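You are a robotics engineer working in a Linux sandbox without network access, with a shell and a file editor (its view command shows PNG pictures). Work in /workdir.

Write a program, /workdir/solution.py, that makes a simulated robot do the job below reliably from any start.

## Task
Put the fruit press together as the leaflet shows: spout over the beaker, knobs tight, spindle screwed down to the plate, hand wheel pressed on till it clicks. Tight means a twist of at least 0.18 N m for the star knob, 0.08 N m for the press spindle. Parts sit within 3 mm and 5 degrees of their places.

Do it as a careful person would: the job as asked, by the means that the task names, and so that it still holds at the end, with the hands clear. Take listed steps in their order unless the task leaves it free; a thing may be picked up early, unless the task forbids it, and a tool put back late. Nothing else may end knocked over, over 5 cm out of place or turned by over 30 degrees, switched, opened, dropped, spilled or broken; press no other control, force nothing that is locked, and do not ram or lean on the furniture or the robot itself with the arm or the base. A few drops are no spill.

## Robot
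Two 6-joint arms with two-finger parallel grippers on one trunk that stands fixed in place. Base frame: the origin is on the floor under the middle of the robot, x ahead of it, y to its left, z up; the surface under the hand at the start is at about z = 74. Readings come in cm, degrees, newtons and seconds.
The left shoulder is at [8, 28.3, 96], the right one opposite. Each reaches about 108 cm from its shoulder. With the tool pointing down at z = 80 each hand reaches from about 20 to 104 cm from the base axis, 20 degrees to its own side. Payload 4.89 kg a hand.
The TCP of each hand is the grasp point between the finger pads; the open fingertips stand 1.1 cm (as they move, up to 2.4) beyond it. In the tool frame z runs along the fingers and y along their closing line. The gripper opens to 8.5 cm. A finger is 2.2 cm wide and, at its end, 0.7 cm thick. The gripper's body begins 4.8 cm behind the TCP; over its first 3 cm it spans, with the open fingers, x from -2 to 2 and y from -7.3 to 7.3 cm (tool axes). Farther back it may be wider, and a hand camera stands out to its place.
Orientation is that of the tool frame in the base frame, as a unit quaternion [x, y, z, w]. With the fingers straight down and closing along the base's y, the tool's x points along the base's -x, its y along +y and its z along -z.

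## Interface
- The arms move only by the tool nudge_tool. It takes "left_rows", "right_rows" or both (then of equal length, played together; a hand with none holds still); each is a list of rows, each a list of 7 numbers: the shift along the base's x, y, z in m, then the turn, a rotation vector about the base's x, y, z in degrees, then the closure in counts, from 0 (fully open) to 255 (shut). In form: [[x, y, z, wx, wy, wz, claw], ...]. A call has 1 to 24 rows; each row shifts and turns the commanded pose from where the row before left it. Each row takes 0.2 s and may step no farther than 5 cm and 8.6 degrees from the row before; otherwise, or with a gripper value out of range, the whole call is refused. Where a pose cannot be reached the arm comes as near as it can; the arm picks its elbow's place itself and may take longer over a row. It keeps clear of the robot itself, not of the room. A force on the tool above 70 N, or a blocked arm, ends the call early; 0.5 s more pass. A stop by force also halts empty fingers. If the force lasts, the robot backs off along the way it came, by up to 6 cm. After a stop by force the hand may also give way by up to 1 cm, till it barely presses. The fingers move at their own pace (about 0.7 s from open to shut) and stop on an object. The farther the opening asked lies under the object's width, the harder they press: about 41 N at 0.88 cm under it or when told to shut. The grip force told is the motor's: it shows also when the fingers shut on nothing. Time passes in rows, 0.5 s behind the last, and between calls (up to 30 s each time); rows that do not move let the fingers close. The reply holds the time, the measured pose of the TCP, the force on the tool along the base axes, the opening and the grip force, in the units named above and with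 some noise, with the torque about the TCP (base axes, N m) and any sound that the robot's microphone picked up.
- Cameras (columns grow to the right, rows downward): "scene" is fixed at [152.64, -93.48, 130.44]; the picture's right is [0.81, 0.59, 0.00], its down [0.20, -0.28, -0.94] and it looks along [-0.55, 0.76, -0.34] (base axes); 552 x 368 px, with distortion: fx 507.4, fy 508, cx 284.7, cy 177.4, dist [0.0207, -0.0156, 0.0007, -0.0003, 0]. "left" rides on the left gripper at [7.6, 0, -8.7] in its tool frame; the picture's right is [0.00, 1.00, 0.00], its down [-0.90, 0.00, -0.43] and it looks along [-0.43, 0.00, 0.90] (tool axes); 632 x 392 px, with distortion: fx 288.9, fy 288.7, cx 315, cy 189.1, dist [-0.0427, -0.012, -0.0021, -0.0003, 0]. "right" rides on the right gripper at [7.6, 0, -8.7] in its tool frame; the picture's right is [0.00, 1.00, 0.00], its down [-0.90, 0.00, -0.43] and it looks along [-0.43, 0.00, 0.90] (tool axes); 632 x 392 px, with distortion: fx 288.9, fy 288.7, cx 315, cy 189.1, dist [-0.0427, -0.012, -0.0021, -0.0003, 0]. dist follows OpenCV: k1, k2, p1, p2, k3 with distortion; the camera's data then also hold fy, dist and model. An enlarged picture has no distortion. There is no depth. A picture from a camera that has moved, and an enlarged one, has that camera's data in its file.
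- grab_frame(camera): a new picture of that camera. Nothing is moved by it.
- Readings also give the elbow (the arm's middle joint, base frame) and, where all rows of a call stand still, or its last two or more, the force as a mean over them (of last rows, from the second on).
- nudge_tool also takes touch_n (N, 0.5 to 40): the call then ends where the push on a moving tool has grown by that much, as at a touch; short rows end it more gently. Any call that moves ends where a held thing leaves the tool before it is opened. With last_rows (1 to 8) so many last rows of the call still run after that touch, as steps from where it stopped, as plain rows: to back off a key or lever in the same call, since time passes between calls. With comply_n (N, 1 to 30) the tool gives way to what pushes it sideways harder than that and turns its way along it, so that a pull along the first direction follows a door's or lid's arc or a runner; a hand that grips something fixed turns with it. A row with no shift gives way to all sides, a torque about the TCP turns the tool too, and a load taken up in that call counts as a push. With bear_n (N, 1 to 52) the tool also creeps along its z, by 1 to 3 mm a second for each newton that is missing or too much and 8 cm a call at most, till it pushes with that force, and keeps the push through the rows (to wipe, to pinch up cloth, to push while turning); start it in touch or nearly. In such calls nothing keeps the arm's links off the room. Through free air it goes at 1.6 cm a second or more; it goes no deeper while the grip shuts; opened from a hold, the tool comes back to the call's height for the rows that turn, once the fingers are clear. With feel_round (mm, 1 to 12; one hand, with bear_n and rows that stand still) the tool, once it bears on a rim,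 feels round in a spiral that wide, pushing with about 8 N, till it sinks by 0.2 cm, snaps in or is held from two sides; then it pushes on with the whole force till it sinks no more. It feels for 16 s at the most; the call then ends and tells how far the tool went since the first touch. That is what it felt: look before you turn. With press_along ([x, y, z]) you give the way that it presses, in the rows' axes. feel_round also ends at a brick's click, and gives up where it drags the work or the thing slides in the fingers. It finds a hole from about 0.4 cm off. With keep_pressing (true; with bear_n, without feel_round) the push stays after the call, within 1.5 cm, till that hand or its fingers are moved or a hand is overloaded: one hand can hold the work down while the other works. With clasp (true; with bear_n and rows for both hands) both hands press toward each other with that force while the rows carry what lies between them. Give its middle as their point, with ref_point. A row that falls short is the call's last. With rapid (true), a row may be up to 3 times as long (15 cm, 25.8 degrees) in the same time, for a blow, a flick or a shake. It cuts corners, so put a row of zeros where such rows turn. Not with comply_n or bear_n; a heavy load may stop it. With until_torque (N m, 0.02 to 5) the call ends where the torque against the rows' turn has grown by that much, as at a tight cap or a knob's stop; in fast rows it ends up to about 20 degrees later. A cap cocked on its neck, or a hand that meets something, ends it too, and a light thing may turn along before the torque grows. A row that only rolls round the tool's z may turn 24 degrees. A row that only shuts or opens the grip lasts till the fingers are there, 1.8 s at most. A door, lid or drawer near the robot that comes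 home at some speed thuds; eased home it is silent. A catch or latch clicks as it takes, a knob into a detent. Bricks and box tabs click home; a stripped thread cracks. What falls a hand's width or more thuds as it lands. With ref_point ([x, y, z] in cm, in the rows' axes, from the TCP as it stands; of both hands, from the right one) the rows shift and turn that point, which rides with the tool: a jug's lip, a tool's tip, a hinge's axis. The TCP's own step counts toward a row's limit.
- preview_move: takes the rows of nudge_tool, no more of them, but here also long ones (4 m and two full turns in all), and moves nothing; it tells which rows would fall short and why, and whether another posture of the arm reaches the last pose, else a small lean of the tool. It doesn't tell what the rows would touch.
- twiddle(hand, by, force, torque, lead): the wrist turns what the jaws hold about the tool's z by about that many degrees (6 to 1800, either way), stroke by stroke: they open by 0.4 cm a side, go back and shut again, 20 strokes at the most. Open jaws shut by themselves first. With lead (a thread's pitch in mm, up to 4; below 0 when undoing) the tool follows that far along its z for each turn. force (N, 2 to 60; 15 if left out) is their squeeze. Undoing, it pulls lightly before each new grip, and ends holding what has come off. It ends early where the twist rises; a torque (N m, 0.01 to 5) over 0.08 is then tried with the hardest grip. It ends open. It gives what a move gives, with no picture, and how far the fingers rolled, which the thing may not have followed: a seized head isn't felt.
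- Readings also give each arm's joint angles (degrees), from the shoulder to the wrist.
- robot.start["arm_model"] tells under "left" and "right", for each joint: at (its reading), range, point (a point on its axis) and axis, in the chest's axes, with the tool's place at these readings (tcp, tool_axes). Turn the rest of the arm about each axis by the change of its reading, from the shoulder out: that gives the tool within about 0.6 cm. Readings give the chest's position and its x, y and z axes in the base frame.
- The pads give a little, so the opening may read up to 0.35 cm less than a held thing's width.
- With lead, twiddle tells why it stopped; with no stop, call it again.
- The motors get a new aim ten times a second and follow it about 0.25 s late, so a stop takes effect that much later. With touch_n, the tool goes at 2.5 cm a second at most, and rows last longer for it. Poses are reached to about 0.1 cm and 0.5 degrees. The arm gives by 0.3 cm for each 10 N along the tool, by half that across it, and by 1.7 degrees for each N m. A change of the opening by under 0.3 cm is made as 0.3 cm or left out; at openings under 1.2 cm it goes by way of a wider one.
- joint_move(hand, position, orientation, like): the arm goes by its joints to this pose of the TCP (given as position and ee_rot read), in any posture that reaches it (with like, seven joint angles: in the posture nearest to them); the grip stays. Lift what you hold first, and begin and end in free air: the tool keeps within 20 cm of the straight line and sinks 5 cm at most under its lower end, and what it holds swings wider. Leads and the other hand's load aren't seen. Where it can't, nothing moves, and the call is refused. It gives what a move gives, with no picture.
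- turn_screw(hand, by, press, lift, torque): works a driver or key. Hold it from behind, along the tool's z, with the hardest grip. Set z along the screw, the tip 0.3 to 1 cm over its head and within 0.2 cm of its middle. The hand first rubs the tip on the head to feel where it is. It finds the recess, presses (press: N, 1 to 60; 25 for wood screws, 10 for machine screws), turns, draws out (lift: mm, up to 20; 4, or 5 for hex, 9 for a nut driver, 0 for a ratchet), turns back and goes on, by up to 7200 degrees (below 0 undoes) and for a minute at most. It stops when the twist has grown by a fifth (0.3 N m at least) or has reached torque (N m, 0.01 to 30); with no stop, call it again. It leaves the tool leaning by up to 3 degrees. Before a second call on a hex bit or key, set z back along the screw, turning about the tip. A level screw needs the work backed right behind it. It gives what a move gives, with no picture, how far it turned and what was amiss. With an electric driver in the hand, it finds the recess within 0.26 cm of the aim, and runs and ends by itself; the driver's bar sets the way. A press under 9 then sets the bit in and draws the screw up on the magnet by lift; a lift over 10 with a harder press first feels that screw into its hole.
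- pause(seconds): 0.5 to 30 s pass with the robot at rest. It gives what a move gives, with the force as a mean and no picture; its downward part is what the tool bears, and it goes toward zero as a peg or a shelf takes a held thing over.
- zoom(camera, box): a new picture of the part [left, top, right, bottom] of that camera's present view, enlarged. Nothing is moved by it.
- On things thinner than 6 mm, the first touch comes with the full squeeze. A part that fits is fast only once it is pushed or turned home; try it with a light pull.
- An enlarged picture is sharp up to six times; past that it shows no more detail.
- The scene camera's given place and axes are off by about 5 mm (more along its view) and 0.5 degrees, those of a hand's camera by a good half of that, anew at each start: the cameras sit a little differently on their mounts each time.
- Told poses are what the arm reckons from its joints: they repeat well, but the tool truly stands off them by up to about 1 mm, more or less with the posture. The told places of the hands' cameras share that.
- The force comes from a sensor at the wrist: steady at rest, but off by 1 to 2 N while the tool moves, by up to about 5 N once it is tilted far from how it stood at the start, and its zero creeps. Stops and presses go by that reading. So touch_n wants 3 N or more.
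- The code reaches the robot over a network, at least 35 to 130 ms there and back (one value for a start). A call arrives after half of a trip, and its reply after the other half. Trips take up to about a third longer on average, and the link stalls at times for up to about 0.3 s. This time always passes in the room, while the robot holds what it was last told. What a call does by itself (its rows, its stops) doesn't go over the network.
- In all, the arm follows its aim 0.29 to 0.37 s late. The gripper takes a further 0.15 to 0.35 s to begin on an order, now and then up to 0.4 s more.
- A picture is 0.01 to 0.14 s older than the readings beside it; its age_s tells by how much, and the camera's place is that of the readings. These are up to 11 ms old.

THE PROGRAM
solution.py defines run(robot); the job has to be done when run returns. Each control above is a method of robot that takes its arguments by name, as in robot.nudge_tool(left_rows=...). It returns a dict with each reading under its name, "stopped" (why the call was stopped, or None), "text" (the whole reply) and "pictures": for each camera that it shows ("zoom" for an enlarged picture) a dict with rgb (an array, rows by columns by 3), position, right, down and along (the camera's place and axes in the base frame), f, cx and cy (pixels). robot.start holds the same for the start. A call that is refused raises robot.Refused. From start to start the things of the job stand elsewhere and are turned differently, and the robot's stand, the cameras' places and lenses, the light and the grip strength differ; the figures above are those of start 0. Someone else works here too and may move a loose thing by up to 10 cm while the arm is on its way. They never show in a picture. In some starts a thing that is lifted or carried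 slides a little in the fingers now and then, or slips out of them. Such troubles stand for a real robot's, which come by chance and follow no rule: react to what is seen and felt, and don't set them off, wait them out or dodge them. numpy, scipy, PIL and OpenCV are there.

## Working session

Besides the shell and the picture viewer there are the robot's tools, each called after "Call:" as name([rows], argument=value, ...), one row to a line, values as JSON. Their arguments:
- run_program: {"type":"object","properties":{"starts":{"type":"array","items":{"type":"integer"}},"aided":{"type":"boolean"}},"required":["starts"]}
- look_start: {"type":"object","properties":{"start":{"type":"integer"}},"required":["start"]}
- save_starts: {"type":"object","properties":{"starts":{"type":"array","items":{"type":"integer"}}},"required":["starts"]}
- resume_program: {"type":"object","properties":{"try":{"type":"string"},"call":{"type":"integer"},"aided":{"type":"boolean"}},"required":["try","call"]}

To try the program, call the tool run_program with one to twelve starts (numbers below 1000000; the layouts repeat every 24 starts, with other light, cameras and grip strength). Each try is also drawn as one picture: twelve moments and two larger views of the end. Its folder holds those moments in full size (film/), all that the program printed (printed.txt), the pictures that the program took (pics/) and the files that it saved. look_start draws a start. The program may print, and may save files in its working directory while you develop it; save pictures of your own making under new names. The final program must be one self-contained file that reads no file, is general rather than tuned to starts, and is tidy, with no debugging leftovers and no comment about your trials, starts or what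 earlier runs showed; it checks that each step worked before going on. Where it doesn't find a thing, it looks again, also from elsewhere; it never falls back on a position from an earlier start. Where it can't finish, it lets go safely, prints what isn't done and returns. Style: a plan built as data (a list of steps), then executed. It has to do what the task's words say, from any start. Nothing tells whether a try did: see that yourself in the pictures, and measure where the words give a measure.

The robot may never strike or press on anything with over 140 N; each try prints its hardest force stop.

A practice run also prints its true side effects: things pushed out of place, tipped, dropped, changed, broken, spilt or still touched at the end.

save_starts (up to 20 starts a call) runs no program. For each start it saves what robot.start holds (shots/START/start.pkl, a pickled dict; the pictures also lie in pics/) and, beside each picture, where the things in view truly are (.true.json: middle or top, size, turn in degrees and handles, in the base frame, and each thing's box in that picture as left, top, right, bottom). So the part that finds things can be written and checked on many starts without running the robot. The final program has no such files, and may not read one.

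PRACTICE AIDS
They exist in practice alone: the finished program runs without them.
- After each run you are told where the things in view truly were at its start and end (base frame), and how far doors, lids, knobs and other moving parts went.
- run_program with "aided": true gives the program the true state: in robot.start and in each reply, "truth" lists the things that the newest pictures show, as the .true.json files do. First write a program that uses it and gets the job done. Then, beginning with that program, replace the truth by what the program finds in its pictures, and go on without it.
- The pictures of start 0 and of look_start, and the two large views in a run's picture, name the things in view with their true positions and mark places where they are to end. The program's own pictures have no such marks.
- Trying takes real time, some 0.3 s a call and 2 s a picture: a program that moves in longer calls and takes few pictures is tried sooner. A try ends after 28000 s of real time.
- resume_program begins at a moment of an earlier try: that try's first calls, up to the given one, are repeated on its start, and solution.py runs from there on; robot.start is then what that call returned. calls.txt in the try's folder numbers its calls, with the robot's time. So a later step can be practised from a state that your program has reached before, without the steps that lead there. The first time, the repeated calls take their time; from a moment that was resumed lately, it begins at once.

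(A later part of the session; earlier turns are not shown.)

```bash
cd /workdir && cat src/45_hand.py src/50_grips.py src/40_arm.py
```

```text
# ---------------------------------------------------------------- moving a hand

WIDE_OPEN = 8.5
ROW_SHIFT, ROW_TURN, ROW_ROLL, ROWS_A_CALL = 4.0, 8.0, 23.5, 24
NO_LOAD = np.zeros((0, 5))


class Trouble(Exception):
    """Something did not go as it should."""


class Missing(Trouble):
    """A thorough search was in vain."""


class NoWay(Trouble):
    """A hand cannot get somewhere; it has not moved."""


class Moved(Trouble):
    def __init__(self, name):
        super().__init__(f"the {name} is not where it was seen")
        self.name = name


def clearance(points, obstacles):
    """How far each point is from the nearest of the (shape, pose) obstacles, up to 12 cm."""
    distance = np.full(len(points), 12.0)
    for shape, pose in obstacles:
        local = apply(inv(pose), points)
        near = np.flatnonzero(np.einsum("ij,ij->i", local, local) < (shape.extent + 12) ** 2)
        distance[near] = np.minimum(distance[near], shape.distance(local[near]))
    return distance


def room(joints, side, balls, obstacles, extra=0.0):
    """For each set of joint angles, the least share of the room that a ball would like; below 0 it touches."""
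    poses, links, radii = arm_at(joints, side)
    points = np.concatenate([carried(poses, balls[:, :3]), links], 1)
    free = clearance(points.reshape(-1, 3), obstacles).reshape(points.shape[:2]) - np.r_[balls[:, 3], radii]
    return np.min(free / (np.r_[balls[:, 4], np.full(len(radii), 2.5)] + extra), axis=1, initial=1)


def raised(pose, side, height):
    """Joint angles that have the tool this high over a pose, drawn in as far as the reach needs."""
    inward = unit((SHOULDER * [1, side, 1] - place_of(pose)) * [1, 1, 0])
    rise = max(0.0, height - pose[2, 3]) * Z
    joints = joints_for(np.array([shift(*(rise + pull * inward)) @ pose for pull in np.arange(30)]), side)
    return joints[np.argmax(np.isfinite(joints[:, 0]))]


def stages(nodes, side):
    """Joint angles, half a row apart, on the way through the nodes."""
    way = [nodes[0][None]]
    for start, end in zip(nodes, nodes[1:]):
        poses = arm_at(np.linspace(start, end, 9), side)[0]
        moves = [difference(a, b) for a, b in zip(poses, poses[1:])]
        rows = int(np.ceil(8 * max(max(norm(d) / ROW_SHIFT, norm(w) / ROW_TURN) for d, w in moves) - 1e-3))
        way.append(np.linspace(start, end, 2 * rows + 1)[1:])
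    return np.concatenate(way)


class Hand:
    """One arm with its gripper and camera, and what it read last."""

    def __init__(self, robot, name, side):
        self.robot, self.name, self.side = robot, name, side
        self.clicked = False
        self.read(robot.start)
        self.asked = self.gap
        self.mount, self.load = np.eye(4), NO_LOAD
        self.parked, self.way_out = False, None
        self.lens = View(robot.grab_frame(camera=name)["pictures"][name])

    def read(self, reply):
        """Takes over a reply's readings and tells why it stopped, if it did."""
        self.pose = shift(*reply[self.name + "_position"])
        self.pose[:3, :3] = Rotation.from_quat(reply[self.name + "_ee_rot"]).as_matrix()
        self.joints = np.delete(reply[self.name + "_joint angles"], 2)
        self.gap = reply[self.name + "_finger_gap"]
        self.force = np.array(reply.get(self.name + "_mean force", reply[self.name + "_wrist_force"]))
        self.torque = np.array(reply[self.name + "_ft_torque"])
        self.clicked |= any(sound in str(reply.get("heard")) for sound in ("snap", "click"))
        return reply["stopped"]

    def rows(self, moves):
        claw = float(np.clip((WIDE_OPEN - self.asked) * 30, 0, 255))
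        return {self.name + "_rows": [[*map(float, np.r_[np.divide(d, 100), w]), claw] for d, w in moves]}

    def play(self, moves, **options):
        """Plays (shift, turn) rows and tells why they stopped, if they did."""
        for first in range(0, len(moves), ROWS_A_CALL):
            stopped = self.read(self.robot.nudge_tool(**self.rows(moves[first:first + ROWS_A_CALL]), **options))
            if stopped:
                return stopped
        return None

    def rest(self, rows=2, **options):
        return self.play([(0 * Z, 0 * Z)] * rows, **options)

    def open_to(self, gap):
        self.asked = min(gap, WIDE_OPEN)
        return self.rest(1)

    def straight(self, goal, pace=1.0, **options):
        """Moves on a straight line, by pace cm a row."""
        way, rotation = difference(self.pose, goal)
        count = max(1, int(np.ceil(max(norm(way) / pace, norm(rotation) / 4))))
        return self.play([(way / count, rotation / count)] * count, **options)

    def follow(self, poses, **options):
        """Moves by the steps from each pose to the next."""
        return self.play([difference(a, b) for a, b in zip(poses, poses[1:])], **options)

    def reach_in(self, goal):
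        """Moves the open fingers round a thing, stopping at a touch."""
        self.way_out = self.pose
        if self.straight(goal, touch_n=4) and norm(place_of(goal) - place_of(self.pose)) > 0.3:
            raise Trouble(f"the {self.name} hand met something")

    def holds(self, width):
        return abs(self.gap - width) < min(0.5, 0.6 * width)

    def routes(self, goal, obstacles):
        """Ways to the goal that touch nothing, as tool poses a row apart, the best first."""
        balls = np.concatenate([hand_balls(max(self.gap, self.asked)), self.load])
        start, end = self.joints, joints_for(goal[None], self.side)[0]
        drawn_in = raised(shift(50, 30 * self.side, 0) @ DOWN, self.side, TABLE + 46)
        choices = [[start, end]] if norm(place_of(goal) - place_of(self.pose)) < 12 else []
        for height in TABLE + np.array([15, 21, 27, 33, 41, 50]):
            up, over = raised(self.pose, self.side, height), raised(goal, self.side, height)
            choices += [[start, up, over, end]] + [[start, up, drawn_in, over, end]] * (height in TABLE + np.array([21, 33]))
        found = []
        for nodes in choices:
            if np.isfinite(end).all():
                joints = stages([node for node in nodes if np.isfinite(node).all()], self.side)
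                share = room(joints, self.side, balls, obstacles, extra=2.5)
                if share.min() > min(0, share[0] - 0.03, share[-1] - 0.03):
                    found.append((len(joints) + 40 * ((1 - share) ** 2).sum(), joints))
        return [arm_at(joints[::2], self.side)[0] for _, joints in sorted(found, key=lambda route: route[0])]

    def travel(self, goal, obstacles):
        """Goes to the goal through free air and comes to rest there."""
        for poses in self.routes(goal, obstacles):
            poses = [self.pose, *poses[1:-1], goal]
            sparse = poses[:-1:len(poses) // (ROWS_A_CALL - 1) + 1] + [goal]
            preview = self.robot.preview_move(**self.rows([difference(a, b) for a, b in zip(sparse, sparse[1:])]))
            if "every row is in reach" not in preview["text"]:
                continue
            self.parked, self.way_out = False, None
            stopped = self.follow([*poses, goal])
            way, rotation = difference(self.pose, goal)
            if stopped or norm(way) > 1 or norm(rotation) > 3:
                raise Trouble(f"the {self.name} hand did not arrive ({stopped or 'it fell short'})")
            return
        raise NoWay(f"the {self.name} hand has no free way")

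    def solid(self):
        """The arm and hand as an obstacle."""
        _, links, radii = arm_at(self.joints[None], self.side)
        arm = Balls(apply(inv(self.pose), links[0]), radii)
        return Shape([arm], members=[(gripper(self.gap), np.eye(4))]), self.pose

    def picture(self, points=None, radius=0.0):
        """A view of all that the camera sees, or an enlarged one of balls round the points."""
        box = np.r_[0, 0, self.lens.size]
        if points is not None:
            self.lens.pose = self.pose @ CAMERA
            box = self.lens.frame(points, radius)
        reply = self.robot.zoom(camera=self.name, box=[int(edge) for edge in box])
        return View(reply["pictures"]["zoom"], self.mount, [(gripper(self.gap), self.pose)])

# ---------------------------------------------------------------- choosing a grip

PLAY = 1.4
STAND_OFF = 5.0
LIFT = 4.0
PITCHES = np.r_[-150:151:15, -38, 38]


@dataclass
class Grip:
    """The tool's pose in a part's frame, the width that it holds and how unsure that hold is."""

    pose: np.ndarray
    width: float
    cost: float = 0.0


def grips_of(kind):
    for site in kind.sites:
        balls = np.concatenate([hand_balls(site.width + PLAY / 2), hand_balls(site.width + PLAY)])
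        for pitch, depth in itertools.product(PITCHES[np.abs(PITCHES) <= site.steepest], site.depths):
            pose = site.pose @ turn(Y, pitch) @ DOWN @ shift(0, 0, depth - fingertip(site.width))
            if (kind.shape.distance(apply(pose, balls[:, :3])) > balls[:, 3]).all():
                yield Grip(pose, site.width, site.cost + 5 * (site.depths[0] - depth))


def pushes(height):
    """Ways to set shut fingertips on the middle of a top at a height: plumb, or leaning on the edge of one."""
    for lean in 0, 8, -8, 16, -16, 24, -24:
        yield Grip(shift(0, 0, height) @ turn(X, lean) @ shift(0, 0.5 * np.sign(lean), fingertip(0)) @ DOWN, 0.0, abs(lean) / 4)


def squared(kind, pose):
    """The same pose of a round part, turned about its axis till its y is level."""
    if kind.period >= 180 or tilt_of(pose) < 1:
        return pose
    return pose @ turn(Z, np.degrees(np.arctan2(pose[2, 1], pose[2, 0])))


def backed(poses, distance=STAND_OFF):
    return poses @ shift(0, 0, -distance)


def lean_cost(poses):
    lean = np.degrees(np.arccos(np.clip(-poses[:, 2, 2], -1, 1)))
    return np.where(lean < 100, (lean / 30) ** 2 + lean / 30, np.inf)


@dataclass
class Station:
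    """Where a part is taken or put: the poses that it may have there, how far it rises from there, and what is in the way."""

    poses: np.ndarray
    rise: float
    obstacles: list
    shunned: list = ()
    watched: bool = False

    def stages(self, grip):
        tools, wide = self.poses @ grip.pose, grip.width + PLAY
        return [(tools, wide), (tools, grip.width), (backed(tools, 2), wide), (backed(tools), wide),
                (shift(0, 0, self.rise) @ tools, grip.width)]

    def reach_costs(self, grip, side):
        """How awkward each pose is for the arm with this grip; infinite if it is out of reach."""
        tools = self.poses @ grip.pose
        cost = lean_cost(tools) + 1.5 * self.watched * (1 - np.abs(tools[:, 1, 1]))
        for shunned_side, tool in self.shunned:
            apart = norm(tools[:, :3, :3] - tool[:3, :3], axis=(1, 2)) + norm(tools[:, :3, 3] - place_of(tool), axis=1) / 4
            cost += 8 * (side == shunned_side) * np.exp(-(apart / 0.6) ** 2)
        joints = joints_for(np.concatenate([stage for stage, _ in self.stages(grip)]), side).reshape(-1, len(tools), 6)
        cramped = np.exp(-np.minimum(joints - JOINT_LOW, JOINT_HIGH - joints) / 12).sum((0, 2))
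        return cost + np.nan_to_num(cramped, nan=np.inf)

    def costs(self, grip, side, least_room=0.02):
        """The same with the want of room added; infinite if the hand would touch something."""
        cost = self.reach_costs(grip, side)
        for stage, gap in self.stages(grip):
            left = np.isfinite(cost)
            if left.any():
                share = room(joints_for(stage[left], side), side, hand_balls(gap), self.obstacles)
                cost[left] += np.where(share > least_room, 5 * (1 - share) ** 2 + 30 * np.exp(-np.abs(share) / 0.08), np.inf)
        return cost


@dataclass
class Transfer:
    """A way to bring a part to a station: the hand's side, the grip, and the part's pose that the grip refers to."""

    cost: float = np.inf
    side: int = 0
    grip: Grip = None
    pose: np.ndarray = None


def best_transfer(kind, source, target, limit=100.0):
    """The easiest transfer from one station to another; its cost is infinite if there is none under the limit."""
    options = []
    for grip, side in itertools.product(grips_of(kind) if limit > 0 else (), (1, -1)):
        own = grip.cost + max(0.0, -side * source.poses[0, 1, 3]) / 3
        options.append((own + source.reach_costs(grip, side).min() + target.reach_costs(grip, side).min(), own, grip, side))
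    best = Transfer()
    for least, own, grip, side in sorted(options, key=lambda option: option[0]):
        if least < limit:
            taking = own + source.costs(grip, side)
            if taking.min() < limit:
                cost = taking.min() + target.costs(grip, side).min()
                if cost < limit:
                    limit, best = cost, Transfer(cost, side, grip, source.poses[taking.argmin()])
    return best


def best_handover(kind, station, midair):
    """A grip for the left hand and one for the right that suit a station, and that can hold the part from opposite sides in midair.

    Tells both, the right one also as it lies opposite the left one, and how awkward each pose in midair is.
    """
    middle = shift(*middle_of(kind.shape, np.eye(4)))
    left, right = ([(station.costs(grip, side).min() + grip.cost, grip) for grip in grips_of(kind)] for side in (1, -1))
    pairs = [(first + second, giving, taking) for (first, giving), (second, taking) in itertools.product(left, right)]
    for _, giving, taking in sorted((pair for pair in pairs if np.isfinite(pair[0])), key=lambda pair: pair[0]):
        opposite = Grip(middle @ turn(X, 180) @ inv(middle) @ taking.pose, taking.width)
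        balls = hand_balls(taking.width + PLAY)
        if (clearance(apply(opposite.pose, balls[:, :3]), [(gripper(giving.width), giving.pose)]) > balls[:, 3] + 1.5).all():
            costs = midair.costs(giving, 1) + midair.costs(opposite, -1)
            if np.isfinite(costs.min()):
                return giving, taking, opposite, costs
    raise Trouble(f"the {kind.name} cannot be passed from hand to hand")


def longest_stroke(kind, station):
    """The side and grip that turn a standing round part farthest at a time, the yaw to begin at, and how far they turn."""
    strokes, step = [], 360 // len(station.poses)
    for grip, side in itertools.product(grips_of(kind), (1, -1)):
        lean = 180 - tilt_of(grip.pose)
        if lean < 35 and grip.cost < 2:
            costs = station.costs(grip, side, least_room=0.2)
            for first in np.flatnonzero(np.isfinite(costs)):
                onward = np.r_[np.roll(costs[::-1], first + 1), np.inf]
                count = np.argmax(np.isinf(onward))
                sweep = (count - 1) * step
                merit = sweep - 4 * lean - 10 * (onward[:count].mean() + grip.cost)
                strokes.append((merit, side, grip, first * step, sweep))
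    if not strokes:
        raise Trouble(f"no hand reaches the {kind.name}")
    return max(strokes, key=lambda stroke: stroke[0])[1:]


# ---------------------------------------------------------------- the arms' build

SHOULDER = np.array([6.0, 42.0, 96.0])
UPPER_ARM, FOREARM, WRIST_ASIDE, WRIST_LINK, TOOL_LENGTH = 42.5, 39.2, 13.4, 10.0, 24.2
JOINT_LOW, JOINT_HIGH = np.array([(-60, 100), (-60, 105), (14, 155), (-60, 265), (10, 170), (-173, 173)], float).T
DOWN = np.diag([-1.0, 1.0, -1.0, 1.0])
CAMERA = shift(7.6, 0, -8.7) @ turn(Y, -25.55) @ turn(Z, 90)


def mirrored(poses, side):
    """The poses as the left arm has them, for side 1 (left) or -1 (right), and back."""
    mirror = np.diag([1.0, side, 1.0, 1.0])
    return mirror @ poses @ mirror


def joints_for(poses, side):
    """The joint angles for a stack of tool poses; NaN where the arm falls short."""
    poses = mirrored(poses, side)
    x, y, z = (poses[:, :3, 3] - TOOL_LENGTH * poses[:, :3, 2] - SHOULDER).T
    out = np.sqrt(np.maximum(x * x + y * y - WRIST_ASIDE ** 2, 1))
    heading = np.arctan2(y, x) + np.arctan2(WRIST_ASIDE, out)
    wrist = Rotation.from_rotvec(-heading[:, None] * Z).as_matrix() @ (poses @ DOWN)[:, :3, :3]
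    nod, roll = np.arctan2(wrist[:, 0, 2], wrist[:, 2, 2]), np.arctan2(wrist[:, 1, 0], wrist[:, 1, 1])
    sway = np.arccos(np.clip(wrist[:, 1, 2], -1, 1))
    out, z = out - WRIST_LINK * np.cos(nod), z + WRIST_LINK * np.sin(nod)
    elbow = np.arccos(np.clip((out ** 2 + z ** 2 - UPPER_ARM ** 2 - FOREARM ** 2) / (2 * UPPER_ARM * FOREARM), -1, 1))
    lift = np.arctan2(out, z) - np.arctan2(FOREARM * np.sin(elbow), UPPER_ARM + FOREARM * np.cos(elbow))
    joints = np.degrees(np.stack([-heading, lift, elbow, lift + elbow - nod, sway, roll], 1))
    joints[((joints < JOINT_LOW) | (joints > JOINT_HIGH)).any(1)] = np.nan
    return joints


def arm_at(joints, side):
    """For a stack of joint angles: the tool poses, and the centres and radii of balls that cover the links."""
    swivel, lift, elbow, bend, sway, roll = np.radians(joints).T

    def link(length, angle):
        return length * np.stack([np.sin(angle), 0 * angle, np.cos(angle)], 1)

    nod = lift + elbow - bend
    heading = Rotation.from_rotvec(-swivel[:, None] * Z).as_matrix()
    hand = Rotation.from_euler("YXZ", np.stack([nod, sway - np.pi / 2, roll], 1)).as_matrix() @ DOWN[:3, :3]
    crook = link(UPPER_ARM, lift)
    cuff = crook + link(FOREARM, lift + elbow)
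    aside = -WRIST_ASIDE * Y
    wrist = cuff + aside + link(WRIST_LINK, nod + np.pi / 2)
    stretches = [(crook / 2 + aside, crook + aside, 6.3, 6), (crook + 1.25 * aside, crook, 6.4, 5), (crook, cuff, 4.4, 14),
                 (cuff + 3 * Y, cuff + 1.1 * aside, 4.8, 6), (1.3 * (cuff + aside) - 0.3 * wrist, wrist, 4.8, 5),
                 (wrist - 2.5 * hand[:, :, 2], wrist + 9 * hand[:, :, 2], 4.6, 4)]
    elbow_rim = [crook + 1.55 * aside + link(4.3, lift + angle) for angle in np.arange(16) * np.pi / 8]
    stretches += [(centre, centre, 2.15, 1) for centre in elbow_rim]
    centres = np.concatenate([np.linspace(a, b, count, axis=1) for a, b, _, count in stretches], 1)
    radii = np.concatenate([np.full(count, radius) for _, _, radius, count in stretches])
    poses = np.tile(np.eye(4), (len(joints), 1, 1))
    poses[:, :3, :3] = heading @ hand
    poses[:, :3, 3] = SHOULDER + np.einsum("nij,nj->ni", heading, wrist + TOOL_LENGTH * hand[:, :, 2])
    return mirrored(poses, side), (SHOULDER + centres @ heading.transpose(0, 2, 1)) * [1, side, 1], radii


def hand_balls(gap):
    """Balls that cover a hand, in the tool frame: x, y, z, radius and the room each would like round it."""
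    face, tip = gap / 2, fingertip(gap)
    finger = [(x, face + y, tip - z, 0.12, 0.4) for x in (-1, 0, 1) for y in (0.1, 0.6) for z in (0.1, 0.8, 1.7, 2.7, 3.7)]
    finger += [(x, face + 1.1, tip - z, 0.45, 0.4) for x in (-0.6, 0.6) for z in (1.3, 2.3, 3.3)]
    finger += [(x, face + y, tip - z, 1.1, 0.6) for x in (-1, 1) for y, z in ((1.4, 4.7), (2.8, 5.2))]
    finger += [(0, y, -6.8, 2.3, 1) for y in (0.9, 3.1, 5.2)]
    body = [(0, 0, z, 4.4, 1.5) for z in (-10.5, -13)] + [(4.5, 0, -13, 3, 1.5), (8.3, 0, -10.2, 3.5, 1.5)]
    return np.concatenate([finger, np.multiply(finger, [1, -1, 1, 1, 1]), body])


def gripper(gap):
    """A hand as it hides things in pictures, in the tool frame."""
    finger = Shape([Box((-1.2, 1.2), (0, 0.7), (-3.8, 0.05)), Box((-1.2, 1.2), (0.5, 1.6), (-5, -0.6)),
                    Box((-2, 2), (0.1, 4.5), (-9, -4.1))])
    pose = shift(0, gap / 2, fingertip(gap))
    return Shape([Box((-2, 2), (-4, 4), (-8, -6.5)), Tube(4.2, -28, -7.5), Box((4, 11), (-2.6, 2.6), (-14, -9.6))],
                 members=[(finger, pose), (finger, turn(Z, 180) @ pose)])


def carried(poses, points):
    """Where points of the tool frame lie for each of a stack of tool poses."""
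    return points @ poses[:, :3, :3].transpose(0, 2, 1) + poses[:, None, :3, 3]
```

```bash
cd /workdir && cat exp/hooks.py; for s in 37 39 40; do echo == $s; cat runs/035_start$s/printed.txt | tail -12; grep -n -i "farther" runs/035_start$s/log.txt | head -3; done
```

```text
# ================= DEV HOOKS
import pickle,time,traceback,glob,os,builtins
np.set_printoptions(precision=2,suppress=True,linewidth=200)
LOG=open('log.txt','w');CLOCK=[0,0];T0=time.time()
def log(*a): builtins.print(f'[{CLOCK[1]} {CLOCK[0]:.0f}s]',*a,file=LOG,flush=True)
def print(*a): log('PRINT',*a);builtins.print(*[str(x)[:130] for x in a])
TNAMES={'fruit press foot':'foot','juice beaker':'beaker','juice pan':'pan','press basket':'basket','pressing plate':'plate','cross beam':'beam','star knob':'knob','press spindle':'spindle','hand wheel':'wheel','fruit press leaflet':'leaflet','press beam board':'wide board','press basket board':'narrow board'}
MID={'foot':(0,-3.3,8.2),'beaker':(0,0,1.7),'pan':(0,-1.6,1.35),'basket':(0,0,3.5),'plate':(0,0,1.6),'beam':(0,0,.7),'knob':(0,0,1.05),'spindle':(0,0,4.05),'wheel':(0,0,1.4),'wide board':(0,0,1.6),'narrow board':(0,0,.4),'leaflet':(0,0,13.3)}
TRUTH={};SHOTS=[];STATE={}
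def ds(p): return f"{place_of(p)} y{yaw_of(p):.1f} t{tilt_of(p):.1f}"
def terr(n,p):
    c=apply(p,np.array(MID[n]))
    if not TRUTH.get(n): return ''
    t=min(TRUTH[n],key=lambda t:norm(c-t['centre']))
    return f"ERR {c-t['centre']} truetilt {t['tilt']}"+(f" dyaw {wrap(yaw_of(p)-t['yaw'],180):.1f}" if n in('foot','pan','beam') else '')
class Spy:
    def __init__(s,robot): s.r=robot;s.start=robot.start;s.Refused=robot.Refused
    def __getattr__(s,n):
        def f(**k):
            r=getattr(s.r,n)(**k);s.last=r;CLOCK[1]+=1;CLOCK[0]=r.get('clock',CLOCK[0])
            new={}
            for t in r.get('truth') or []:
                if t['name'] in TNAMES: new.setdefault(TNAMES[t['name']],[]).append(t)
            TRUTH.update(new)
            if n=='preview_move' and 'every row is in reach' not in r['text']: log('PREVIEW',r['text'][:400])
            if n in('nudge_tool','twiddle'):
                h=k.get('hand') or ('left' if 'left_rows' in k else 'right');o={a:b for a,b in k.items() if 'rows' not in a}
                ex=[l[:230] for l in r['text'].split('\n') if not any(l.startswith(w) for w in ['left_','right_','chest','clock','left joints','right joints'])]
                log('  .',h[0],len(k.get(h+'_rows',[])),o or '',np.array(r[h+'_position']),'g',r[h+'_finger_gap'],round(r[h+'_grip_force']),'F',np.array(r[h+'_wrist_force']),'M',np.array(r[h+'_ft_torque']),'q',r[h+'_joint angles'][3],r[h+'_joint angles'][6],*ex)
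            return r
        return f
def name_of(shape): return next((n for n,s in SHAPES.items() if s.walls is shape.walls),'?')
DEPTH=[0]
def overlay(views,shape,pose,screens,tag):
    ims=[]
    for v in views[:2]:
        im=np.clip(v.rgb,0,255).astype(np.uint8)[...,::-1].copy();t=Trace(v,shape,pose,.1,screens)
        for p,k in zip(v.project(apply(pose,t.points))[0],t.hits(pose)): cv2.circle(im,tuple(int(a) for a in np.round(p*16)),14,(0,255,0) if k>.5 else (255,0,255),-1,cv2.LINE_AA,4)
        ims.append(cv2.resize(im,(int(im.shape[1]*392/im.shape[0]),392)))
    cv2.imwrite(f'o{CLOCK[1]:04d}_{tag}.jpg'.replace(' ','_'),np.hstack(ims))
_fit=fit
def fit(views,shape,guess,spread,farthest,screens=(),axes=np.eye(4)):
    p,s=_fit(views,shape,guess,spread,farthest,screens,axes)
    if not DEPTH[0]:
        n=name_of(shape);log('  fit',n,len(views),'sc %.2f'%s,'moved',*difference(guess,p),terr(n,p))
        k=(CLOCK[1],n)
        if len(views)<3 and s>STATE.get(k,-1) and spread is not CAMERA_DOUBT and (n!='foot' or s<.5): STATE[k]=s;overlay(views,shape,p,screens,n)
    return p,s
_resting=Sighting.resting
def resting(self,kind,spot):
    DEPTH[0]+=1;p,s=_resting(self,kind,spot);DEPTH[0]-=1;log('  settle',kind.name,'sc %.2f'%s,ds(p),terr(kind.name,p))
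    if len(self.views)<3: overlay(self.views,self.shape,p,self.screens,'settle_'+kind.name)
    return p,s
Sighting.resting=resting
_calibrate=calibrate
def calibrate(*a):
    r=_calibrate(*a);log('calibrate',*difference(np.eye(4),r[0]),terr('foot',r[1]),round(r[2],2));return r
def traced(cls,name):
    f=getattr(cls,name)
    def g(self,*a,**k):
        log(name,*[x if isinstance(x,str) else f'cost {x.cost:.1f} side {x.side} pitch {180-tilt_of(x.grip.pose):.0f} w {x.grip.width} gc {x.grip.cost:.1f}' if isinstance(x,Transfer) else '' for x in a]);return f(self,*a,**k)
    setattr(cls,name,g)
for c,ns in ((Bench,'take_stock inspect'),(Fitter,'fetch pick carry put_down let_go come_at turn_over'),(Fit,'lower leave'),(Bench,'look_round'),(Winder,'undo')):
    for n in ns.split():
        if hasattr(c,n): traced(c,n)
_dab=Fit.dab
def dab(self,f,home):
    h=_dab(self,f,home);log('dab %.2f'%h,place_of(f.hand.pose)-place_of(home));return h
Fit.dab=dab
_mh=Fitter.measure_hold
def mh(self):
    p=_mh(self);n=KINDS[self.held].name;log('hold',n,'t%.1f'%tilt_of(p),terr(n,p),'foot',terr('foot',self.places['foot']));return p
Fitter.measure_hold=mh
_tw=Winder.twist;TW=[]
def twist(self):
    t=_tw(self);TW.append(round(float(t),2));return t
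Winder.twist=twist
_tg=Winder.tighten
def tighten(self,t):
    TW.clear();a=self.turned;r=_tg(self,t);log('tighten at %.2f turns'%(a/360),'sweep',self.sweep,'pitch %.0f'%(180-tilt_of(self.grip.pose)),r,*TW[1:]);return r
Winder.tighten=tighten
_picture=Hand.picture
def picture(self,*a):
    v=_picture(self,*a);p=self.robot.last['pictures']['zoom'];F=STATE['fitter']
    pickle.dump(dict(pic=dict(p,rgb=cv2.imencode('.png',p['rgb'])[1]),cam=self.name,truth=dict(TRUTH),**snapshot(F)),open(f'v{CLOCK[1]:04d}.pkl','wb'));return v
Hand.picture=picture
def snapshot(F):
    return dict(places=dict(F.places),fitted=dict(F.fitted),fast=set(F.fast),lain_low=set(F.lain_low),held=F.held,grip=F.grip and vars(F.grip),side=F.hand and F.hand.side,calibrated=F.calibrated,call=CLOCK[1],clock=CLOCK[0],
                hands={s:{k:v for k,v in vars(h).items() if k not in('robot','lens')} for s,h in F.hands.items()})
_attempt=attempt
def attempt(step,fitter,*a):
    STATE['fitter']=fitter;fitter.hands[1].read(fitter.hands[1].robot.pause(seconds=0.5))
    log('=====',step,'real %.0f cpu %.0f'%(time.time()-T0,time.process_time()))
    pickle.dump(dict(snapshot(fitter),step=str(step)),open(f"state{CLOCK[1]:04d}.pkl",'wb'))
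    return _attempt(step,fitter,*a)
_run=run;_init=Fitter.__init__
def run(robot):
    robot=Spy(robot)
    if robot.start.get('clock',0)>0:
        S=[pickle.load(open(f,'rb')) for f in sorted(glob.glob('/workdir/runs/*/state*.pkl'))[::-1]]
        S=min(S,key=lambda s:abs(s['clock']-robot.start['clock'])+sum(norm(place_of(h['pose'])-robot.start[h['name']+'_position']) for h in s['hands'].values()))
        CLOCK[:]=S['clock'],S['call'];log('RESUME',S['step'],robot.start['clock'])
        def init(self,robot):
            _init(self,robot);self.places,self.fitted,self.calibrated=S['places'],S['fitted'],S['calibrated'];self.hand=self.hands.get(S['side']);self.fast=S.get('fast',set());self.lain_low=S.get('lain_low',{'beam'})
            for s,h in self.hands.items(): vars(h).update({k:v for k,v in S['hands'][s].items() if k in('mount','parked','asked')})
        Fitter.__init__=init
    try: _run(robot)
    except Exception: log(traceback.format_exc());builtins.print(traceback.format_exc()[-400:])
    log('END real %.0f cpu %.0f'%(time.time()-T0,time.process_time()))
== 37
screw the spindle tight: row 1 steps farther than a row can; nothing moved
screw the spindle tight: row 1 steps farther than a row can; nothing moved
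screw the spindle tight: row 1 steps farther than a row can; nothing moved
screw the spindle tight: row 1 steps farther than a row can; nothing moved
screw the spindle tight: row 1 steps farther than a row can; nothing moved
screw the spindle tight: row 1 steps farther than a row can; nothing moved
Not done: screw the spindle tight; fit the wheel; press the wheel on till it clicks
673:[499 814s] PRINT screw the spindle tight: row 1 steps farther than a row can; nothing moved
691:[518 850s] PRINT screw the spindle tight: row 1 steps farther than a row can; nothing moved
709:[537 887s] PRINT screw the spindle tight: row 1 steps farther than a row can; nothing moved
== 39
screw the first knob tight: row 1 steps farther than a row can; nothing moved
screw the first knob tight: row 1 steps farther than a row can; nothing moved
screw the first knob tight: row 1 steps farther than a row can; nothing moved
screw the first knob tight: row 1 steps farther than a row can; nothing moved
screw the first knob tight: row 1 steps farther than a row can; nothing moved
screw the first knob tight: row 1 steps farther than a row can; nothing moved
Not done: screw the first knob tight; fit the second knob; screw the second knob tight; fit the spindle; screw the spindle tight; fit the wh
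404:[286 441s] PRINT screw the first knob tight: row 1 steps farther than a row can; nothing moved
422:[305 468s] PRINT screw the first knob tight: row 1 steps farther than a row can; nothing moved
440:[324 493s] PRINT screw the first knob tight: row 1 steps farther than a row can; nothing moved
== 40
screw the second knob tight: row 1 steps farther than a row can; nothing moved
screw the second knob tight: row 1 steps farther than a row can; nothing moved
screw the second knob tight: row 1 steps farther than a row can; nothing moved
screw the second knob tight: row 1 steps farther than a row can; nothing moved
screw the second knob tight: row 1 steps farther than a row can; nothing moved
screw the second knob tight: row 1 steps farther than a row can; nothing moved
Not done: screw the second knob tight; fit the spindle; screw the spindle tight; fit the wheel; press the wheel on till it clicks
564:[417 645s] PRINT screw the second knob tight: row 1 steps farther than a row can; nothing moved
582:[436 681s] PRINT screw the second knob tight: row 1 steps farther than a row can; nothing moved
600:[455 717s] PRINT screw the second knob tight: row 1 steps farther than a row can; nothing moved
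```

```bash
cd /workdir && sed -n 385,406p runs/035_start39/log.txt | cut -c1-220; echo; sed -n 655,674p runs/035_start37/log.txt | cut -c1-220; echo;  sed -n 548,565p runs/035_start40/log.txt | cut -c1-220; grep -i leant runs/035*/log.txt | cut -c1-300
```

```text
[270 415s]   fit foot 2 sc 0.45 moved [0.1  0.03 0.04] [-0.    0.   -0.04] 
[270 415s]   fit foot 1 sc 0.68 moved [-0.25 -0.03  0.02] [-0.1  -0.06  0.03] 
[270 415s]   fit foot 1 sc 0.69 moved [0.01 0.02 0.04] [-0.02  0.09  0.03] 
[270 415s]   fit knob 2 sc 0.92 moved [-0.07  0.03 -0.02] [-0.09  0.05 -0.5 ] 
[270 415s]   fit knob 2 sc 0.91 moved [-0.08  0.   -0.01] [-1.38  0.68 -0.84] 
[271 417s] ===== screw the first knob tight real 705 cpu 93
[271 417s] come_at first knob   
[273 423s]   . l 23  [79.81  4.52 97.85] g 4.97 0 F [ 0.4 -0.8 -0.3] M [0.09 0.07 0.03] q 41.6 -157.1
[276 429s]   . l 24  [79.8   4.47 97.91] g 4.97 0 F [ 0.  -0.3 -0.2] M [0.03 0.01 0.04] q 41.8 22.8
[277 429s]   fit knob 2 sc 0.78 moved [-0.15 -0.03 -0.06] [ 0.   -0.   -0.19] 
[278 432s]   . l 6 {'touch_n': 4} [79.64  4.5  92.92] g 4.97 0 F [ 0.1 -0.9  0.5] M [0.13 0.03 0.05] q 48.5 23.4
[279 433s]   . l 1  [79.64  4.51 92.91] g 4.25 0 F [-0.3 -0.6  0.7] M [ 0.09 -0.02  0.05] q 48.5 23.4
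[280 434s]   . l 2  [79.65  4.51 92.91] g 4.25 0 F [ 0.2 -1.   0.3] M [0.14 0.04 0.04] q 48.1 22.8
[281 435s]   . l 1  [79.65  4.48 92.92] g 3.47 17 F [ 3.2 -4.   0.3] M [0.18 0.05 0.04] q 48.2 22.8
[282 436s]   . l 1  [79.65  4.48 92.92] g 3.47 17 F [ 2.9 -4.4  1.7] M [0.26 0.1  0.04] q 48.1 22.8
[283 438s]   . l 5 {'until_torque': 0.1} [79.69  4.52 92.88] g 3.47 17 F [ 0.5 -1.   3.1] M [ 0.08 -0.09  0.07] q 48.2 -92.0
[284 439s]   . l 5 {'until_torque': 0.1} [79.71  4.47 92.85] g 3.47 17 F [ 2.8 -0.4  2.7] M [ 0.1  -0.06  0.06] q 48.2 -175.6 left hand out of reach, approached as far as the arm can: row 4 (row 4: joint 6 at its end (1 
[285 440s]   . l 5 {'until_torque': 0.1} [79.72  4.46 92.86] g 3.47 17 F [3.2 3.2 3.4] M [0.07 0.02 0.03] q 48.2 -175.6 left hand out of reach, approached as far as the arm can: row 1 (row 1: joint 6 at its end (1 is at 
[286 441s]   . l 1  [79.72  4.47 92.86] g 4.19 0 F [-0.5 -1.   0.3] M [ 0.13 -0.03  0.03] q 48.2 -175.7
[286 441s] PRINT screw the first knob tight: row 1 steps farther than a row can; nothing moved
[287 442s] ===== screw the first knob tight real 738 cpu 95
[288 443s]   . l 1  [79.72  4.47 92.86] g 4.19 0 F [-0.3 -0.8  0.2] M [ 0.1  -0.01  0.03] q 48.2 -175.7

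[482 784s]   fit foot 1 sc 0.67 moved [-0.01 -0.    0.02] [-0.   -0.    0.03] 
[482 784s]   fit spindle 2 sc 0.64 moved [-0.   -0.03 -0.03] [-0.04 -0.05 -0.  ] 
[482 784s]   fit spindle 2 sc 0.65 moved [-0.01  0.01 -0.06] [-0.02 -0.04  0.1 ] 
[483 786s] ===== screw the spindle tight real 1392 cpu 107
[483 786s] come_at spindle   
[485 792s]   . l 24  [ 72.82   0.14 105.12] g 4.36 0 F [ 0.6  1.  -0.7] M [-0.15  0.08 -0.04] q 61.0 109.2
[486 794s]   . l 8  [ 70.2    0.41 101.06] g 4.36 0 F [ 0.1  0.1 -0.1] M [-0.01  0.   -0.01] q 57.5 143.1
[489 800s]   . l 24  [ 70.24   0.46 101.05] g 4.36 0 F [-0.3 -0.9  0.1] M [ 0.13 -0.04 -0.03] q 57.5 -37.4
[490 800s]   fit spindle 2 sc 0.57 moved [-0.01 -0.08 -0.01] [ 0.   -0.    0.92] 
[491 803s]   . l 6 {'touch_n': 4} [70.17  0.38 96.03] g 4.36 0 F [ 0.1 -0.7  0.6] M [ 0.1   0.02 -0.01] q 62.9 -36.8
[492 805s]   . l 1  [70.17  0.38 96.01] g 3.63 0 F [ 0.  -0.8  0.6] M [ 0.11  0.01 -0.01] q 62.9 -36.8
[493 806s]   . l 2  [70.2   0.31 96.06] g 3.63 0 F [ 0.6 -0.2  0.3] M [ 0.02  0.09 -0.02] q 63.1 -37.2
[494 807s]   . l 1  [70.25  0.32 96.07] g 2.99 20 F [2.5 1.7 0. ] M [-0.02 -0.01 -0.04] q 63.1 -37.1
[495 808s]   . l 1  [70.25  0.32 96.07] g 2.99 19 F [2.9 1.8 2.2] M [ 0.03  0.07 -0.03] q 63.1 -37.1
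[496 810s]   . l 5 {'until_torque': 0.1} [70.12  0.4  96.01] g 2.99 19 F [-2.2  3.6  3. ] M [0.02 0.02 0.01] q 63.0 -152.3
[497 811s]   . l 5 {'until_torque': 0.1} [70.12  0.44 95.99] g 2.99 20 F [-2.5  7.1  3. ] M [0.08 0.   0.  ] q 62.9 -175.9 left hand out of reach, approached as far as the arm can: row 2 (row 2: joint 6 at its end (1 is 
[498 812s]   . l 5 {'until_torque': 0.1} [70.12  0.44 95.99] g 2.99 20 F [-0.3  8.   3.3] M [ 0.04  0.04 -0.01] q 62.9 -175.8 left hand out of reach, approached as far as the arm can: row 1 (row 1: joint 6 at its end (1 
[499 814s]   . l 1  [70.12  0.45 95.99] g 3.67 0 F [ 0.3 -0.4  0.1] M [ 0.05  0.04 -0.02] q 63.0 -176.0
[499 814s] PRINT screw the spindle tight: row 1 steps farther than a row can; nothing moved
[500 815s] ===== screw the spindle tight real 1434 cpu 108

[399 614s]   fit knob 2 sc 0.86 moved [-0.05 -0.02  0.  ] [-0.17  1.47  2.06] 
[400 616s] ===== screw the second knob tight real 1033 cpu 100
[400 616s] come_at second knob   
[402 622s]   . l 19  [ 70.61  35.38 114.09] g 8.51 0 F [0.  0.6 1.5] M [-0.03  0.04 -0.03] q 78.8 -141.2
[404 626s]   . r 16  [72.71 -6.88 97.92] g 4.93 0 F [ 0.7 -0.1 -1. ] M [0.01 0.13 0.01] q 64.3 -143.0
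[407 632s]   . r 24  [72.69 -6.88 98.07] g 4.93 0 F [1.  0.5 0.3] M [-0.05  0.18 -0.02] q 64.2 37.1
[408 632s]   fit knob 2 sc 0.67 moved [-0.07 -0.1  -0.04] [-0.   -0.    1.25] 
[409 635s]   . r 6 {'touch_n': 4} [72.62 -7.03 92.97] g 4.93 0 F [ 1.  -0.2  0. ] M [0.02 0.16 0.02] q 69.0 37.0
[410 636s]   . r 1  [72.63 -7.04 92.98] g 4.24 0 F [ 0.5 -0.2  0.1] M [ 0.05  0.11 -0.01] q 68.7 36.9
[411 637s]   . r 2  [72.59 -7.03 92.89] g 4.24 0 F [0.6 0.5 0.2] M [-0.07  0.1   0.  ] q 68.6 37.1
[412 639s]   . r 1  [72.69 -6.84 92.92] g 3.47 17 F [2.6 2.6 0.1] M [-0.01  0.15 -0.01] q 68.6 37.1
[413 640s]   . r 1  [72.69 -6.84 92.92] g 3.47 17 F [2.8 2.4 1.6] M [-0.02  0.2  -0.04] q 68.6 37.1
[414 642s]   . r 5 {'until_torque': 0.1} [72.73 -6.85 92.87] g 3.47 17 F [6.9 4.1 1.8] M [-0.14 -0.05  0.01] q 68.7 151.8
[415 643s]   . r 5 {'until_torque': 0.1} [72.74 -6.88 92.85] g 3.47 17 F [5.6 6.5 1. ] M [0.   0.   0.01] q 68.8 175.4 right hand out of reach, approached as far as the arm can: row 2 (row 2: joint 6 at its end (1 is at 
[416 644s]   . r 5 {'until_torque': 0.1} [72.74 -6.88 92.85] g 3.47 17 F [2.9 7.7 1.2] M [ 0.01 -0.01 -0.03] q 68.8 175.5 right hand out of reach, approached as far as the arm can: row 1 (row 1: joint 6 at its end (1 is 
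[417 645s]   . r 1  [72.74 -6.87 92.85] g 4.19 0 F [ 1.1 -0.2 -0.1] M [ 0.04  0.16 -0.01] q 68.8 175.5
[417 645s] PRINT screw the second knob tight: row 1 steps farther than a row can; nothing moved
[418 646s] ===== screw the second knob tight real 1077 cpu 101
```

```bash
cd /workdir && grep -n "=====\|PRINT" runs/035_start58/log.txt | cut -c1-200
```

```text
1:[3 1s] ===== find the parts real 3 cpu 0
109:[122 228s] ===== fit the beaker real 366 cpu 72
156:[147 266s] ===== fit the pan real 425 cpu 75
203:[173 311s] ===== fit the basket real 493 cpu 80
250:[198 351s] ===== fit the plate real 552 cpu 84
297:[224 391s] ===== fit the beam real 615 cpu 87
343:[248 426s] ===== fit the first knob real 679 cpu 91
393:[275 462s] ===== screw the first knob tight real 736 cpu 95
526:[404 729s] ===== fit the second knob real 1233 cpu 97
711:[526 918s] PRINT fit the second knob: the second knob is not seen to sit right
712:[527 924s] ===== fit the second knob real 1562 cpu 113
723:[535 938s] PRINT fit the second knob: the second knob is caught
724:[536 939s] ===== fit the second knob real 1584 cpu 114
783:[597 1062s] PRINT fit the second knob: the second knob is caught
784:[598 1063s] ===== fit the second knob real 1747 cpu 151
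859:[680 1195s] PRINT fit the second knob: the second knob is caught
860:[681 1196s] ===== fit the second knob real 1911 cpu 179
905:[728 1284s] PRINT fit the second knob: the second knob cannot be gripped as it lies
906:[729 1311s] ===== fit the second knob real 2058 cpu 227
966:[791 1440s] PRINT fit the second knob: the second knob is caught
967:[792 1441s] ===== take the hands clear real 2227 cpu 266
970:[795 1449s] PRINT Not done: fit the second knob; screw the second knob tight; fit the spindle; screw the spindle tight; fit the wheel; press the wheel on till it clicks
```

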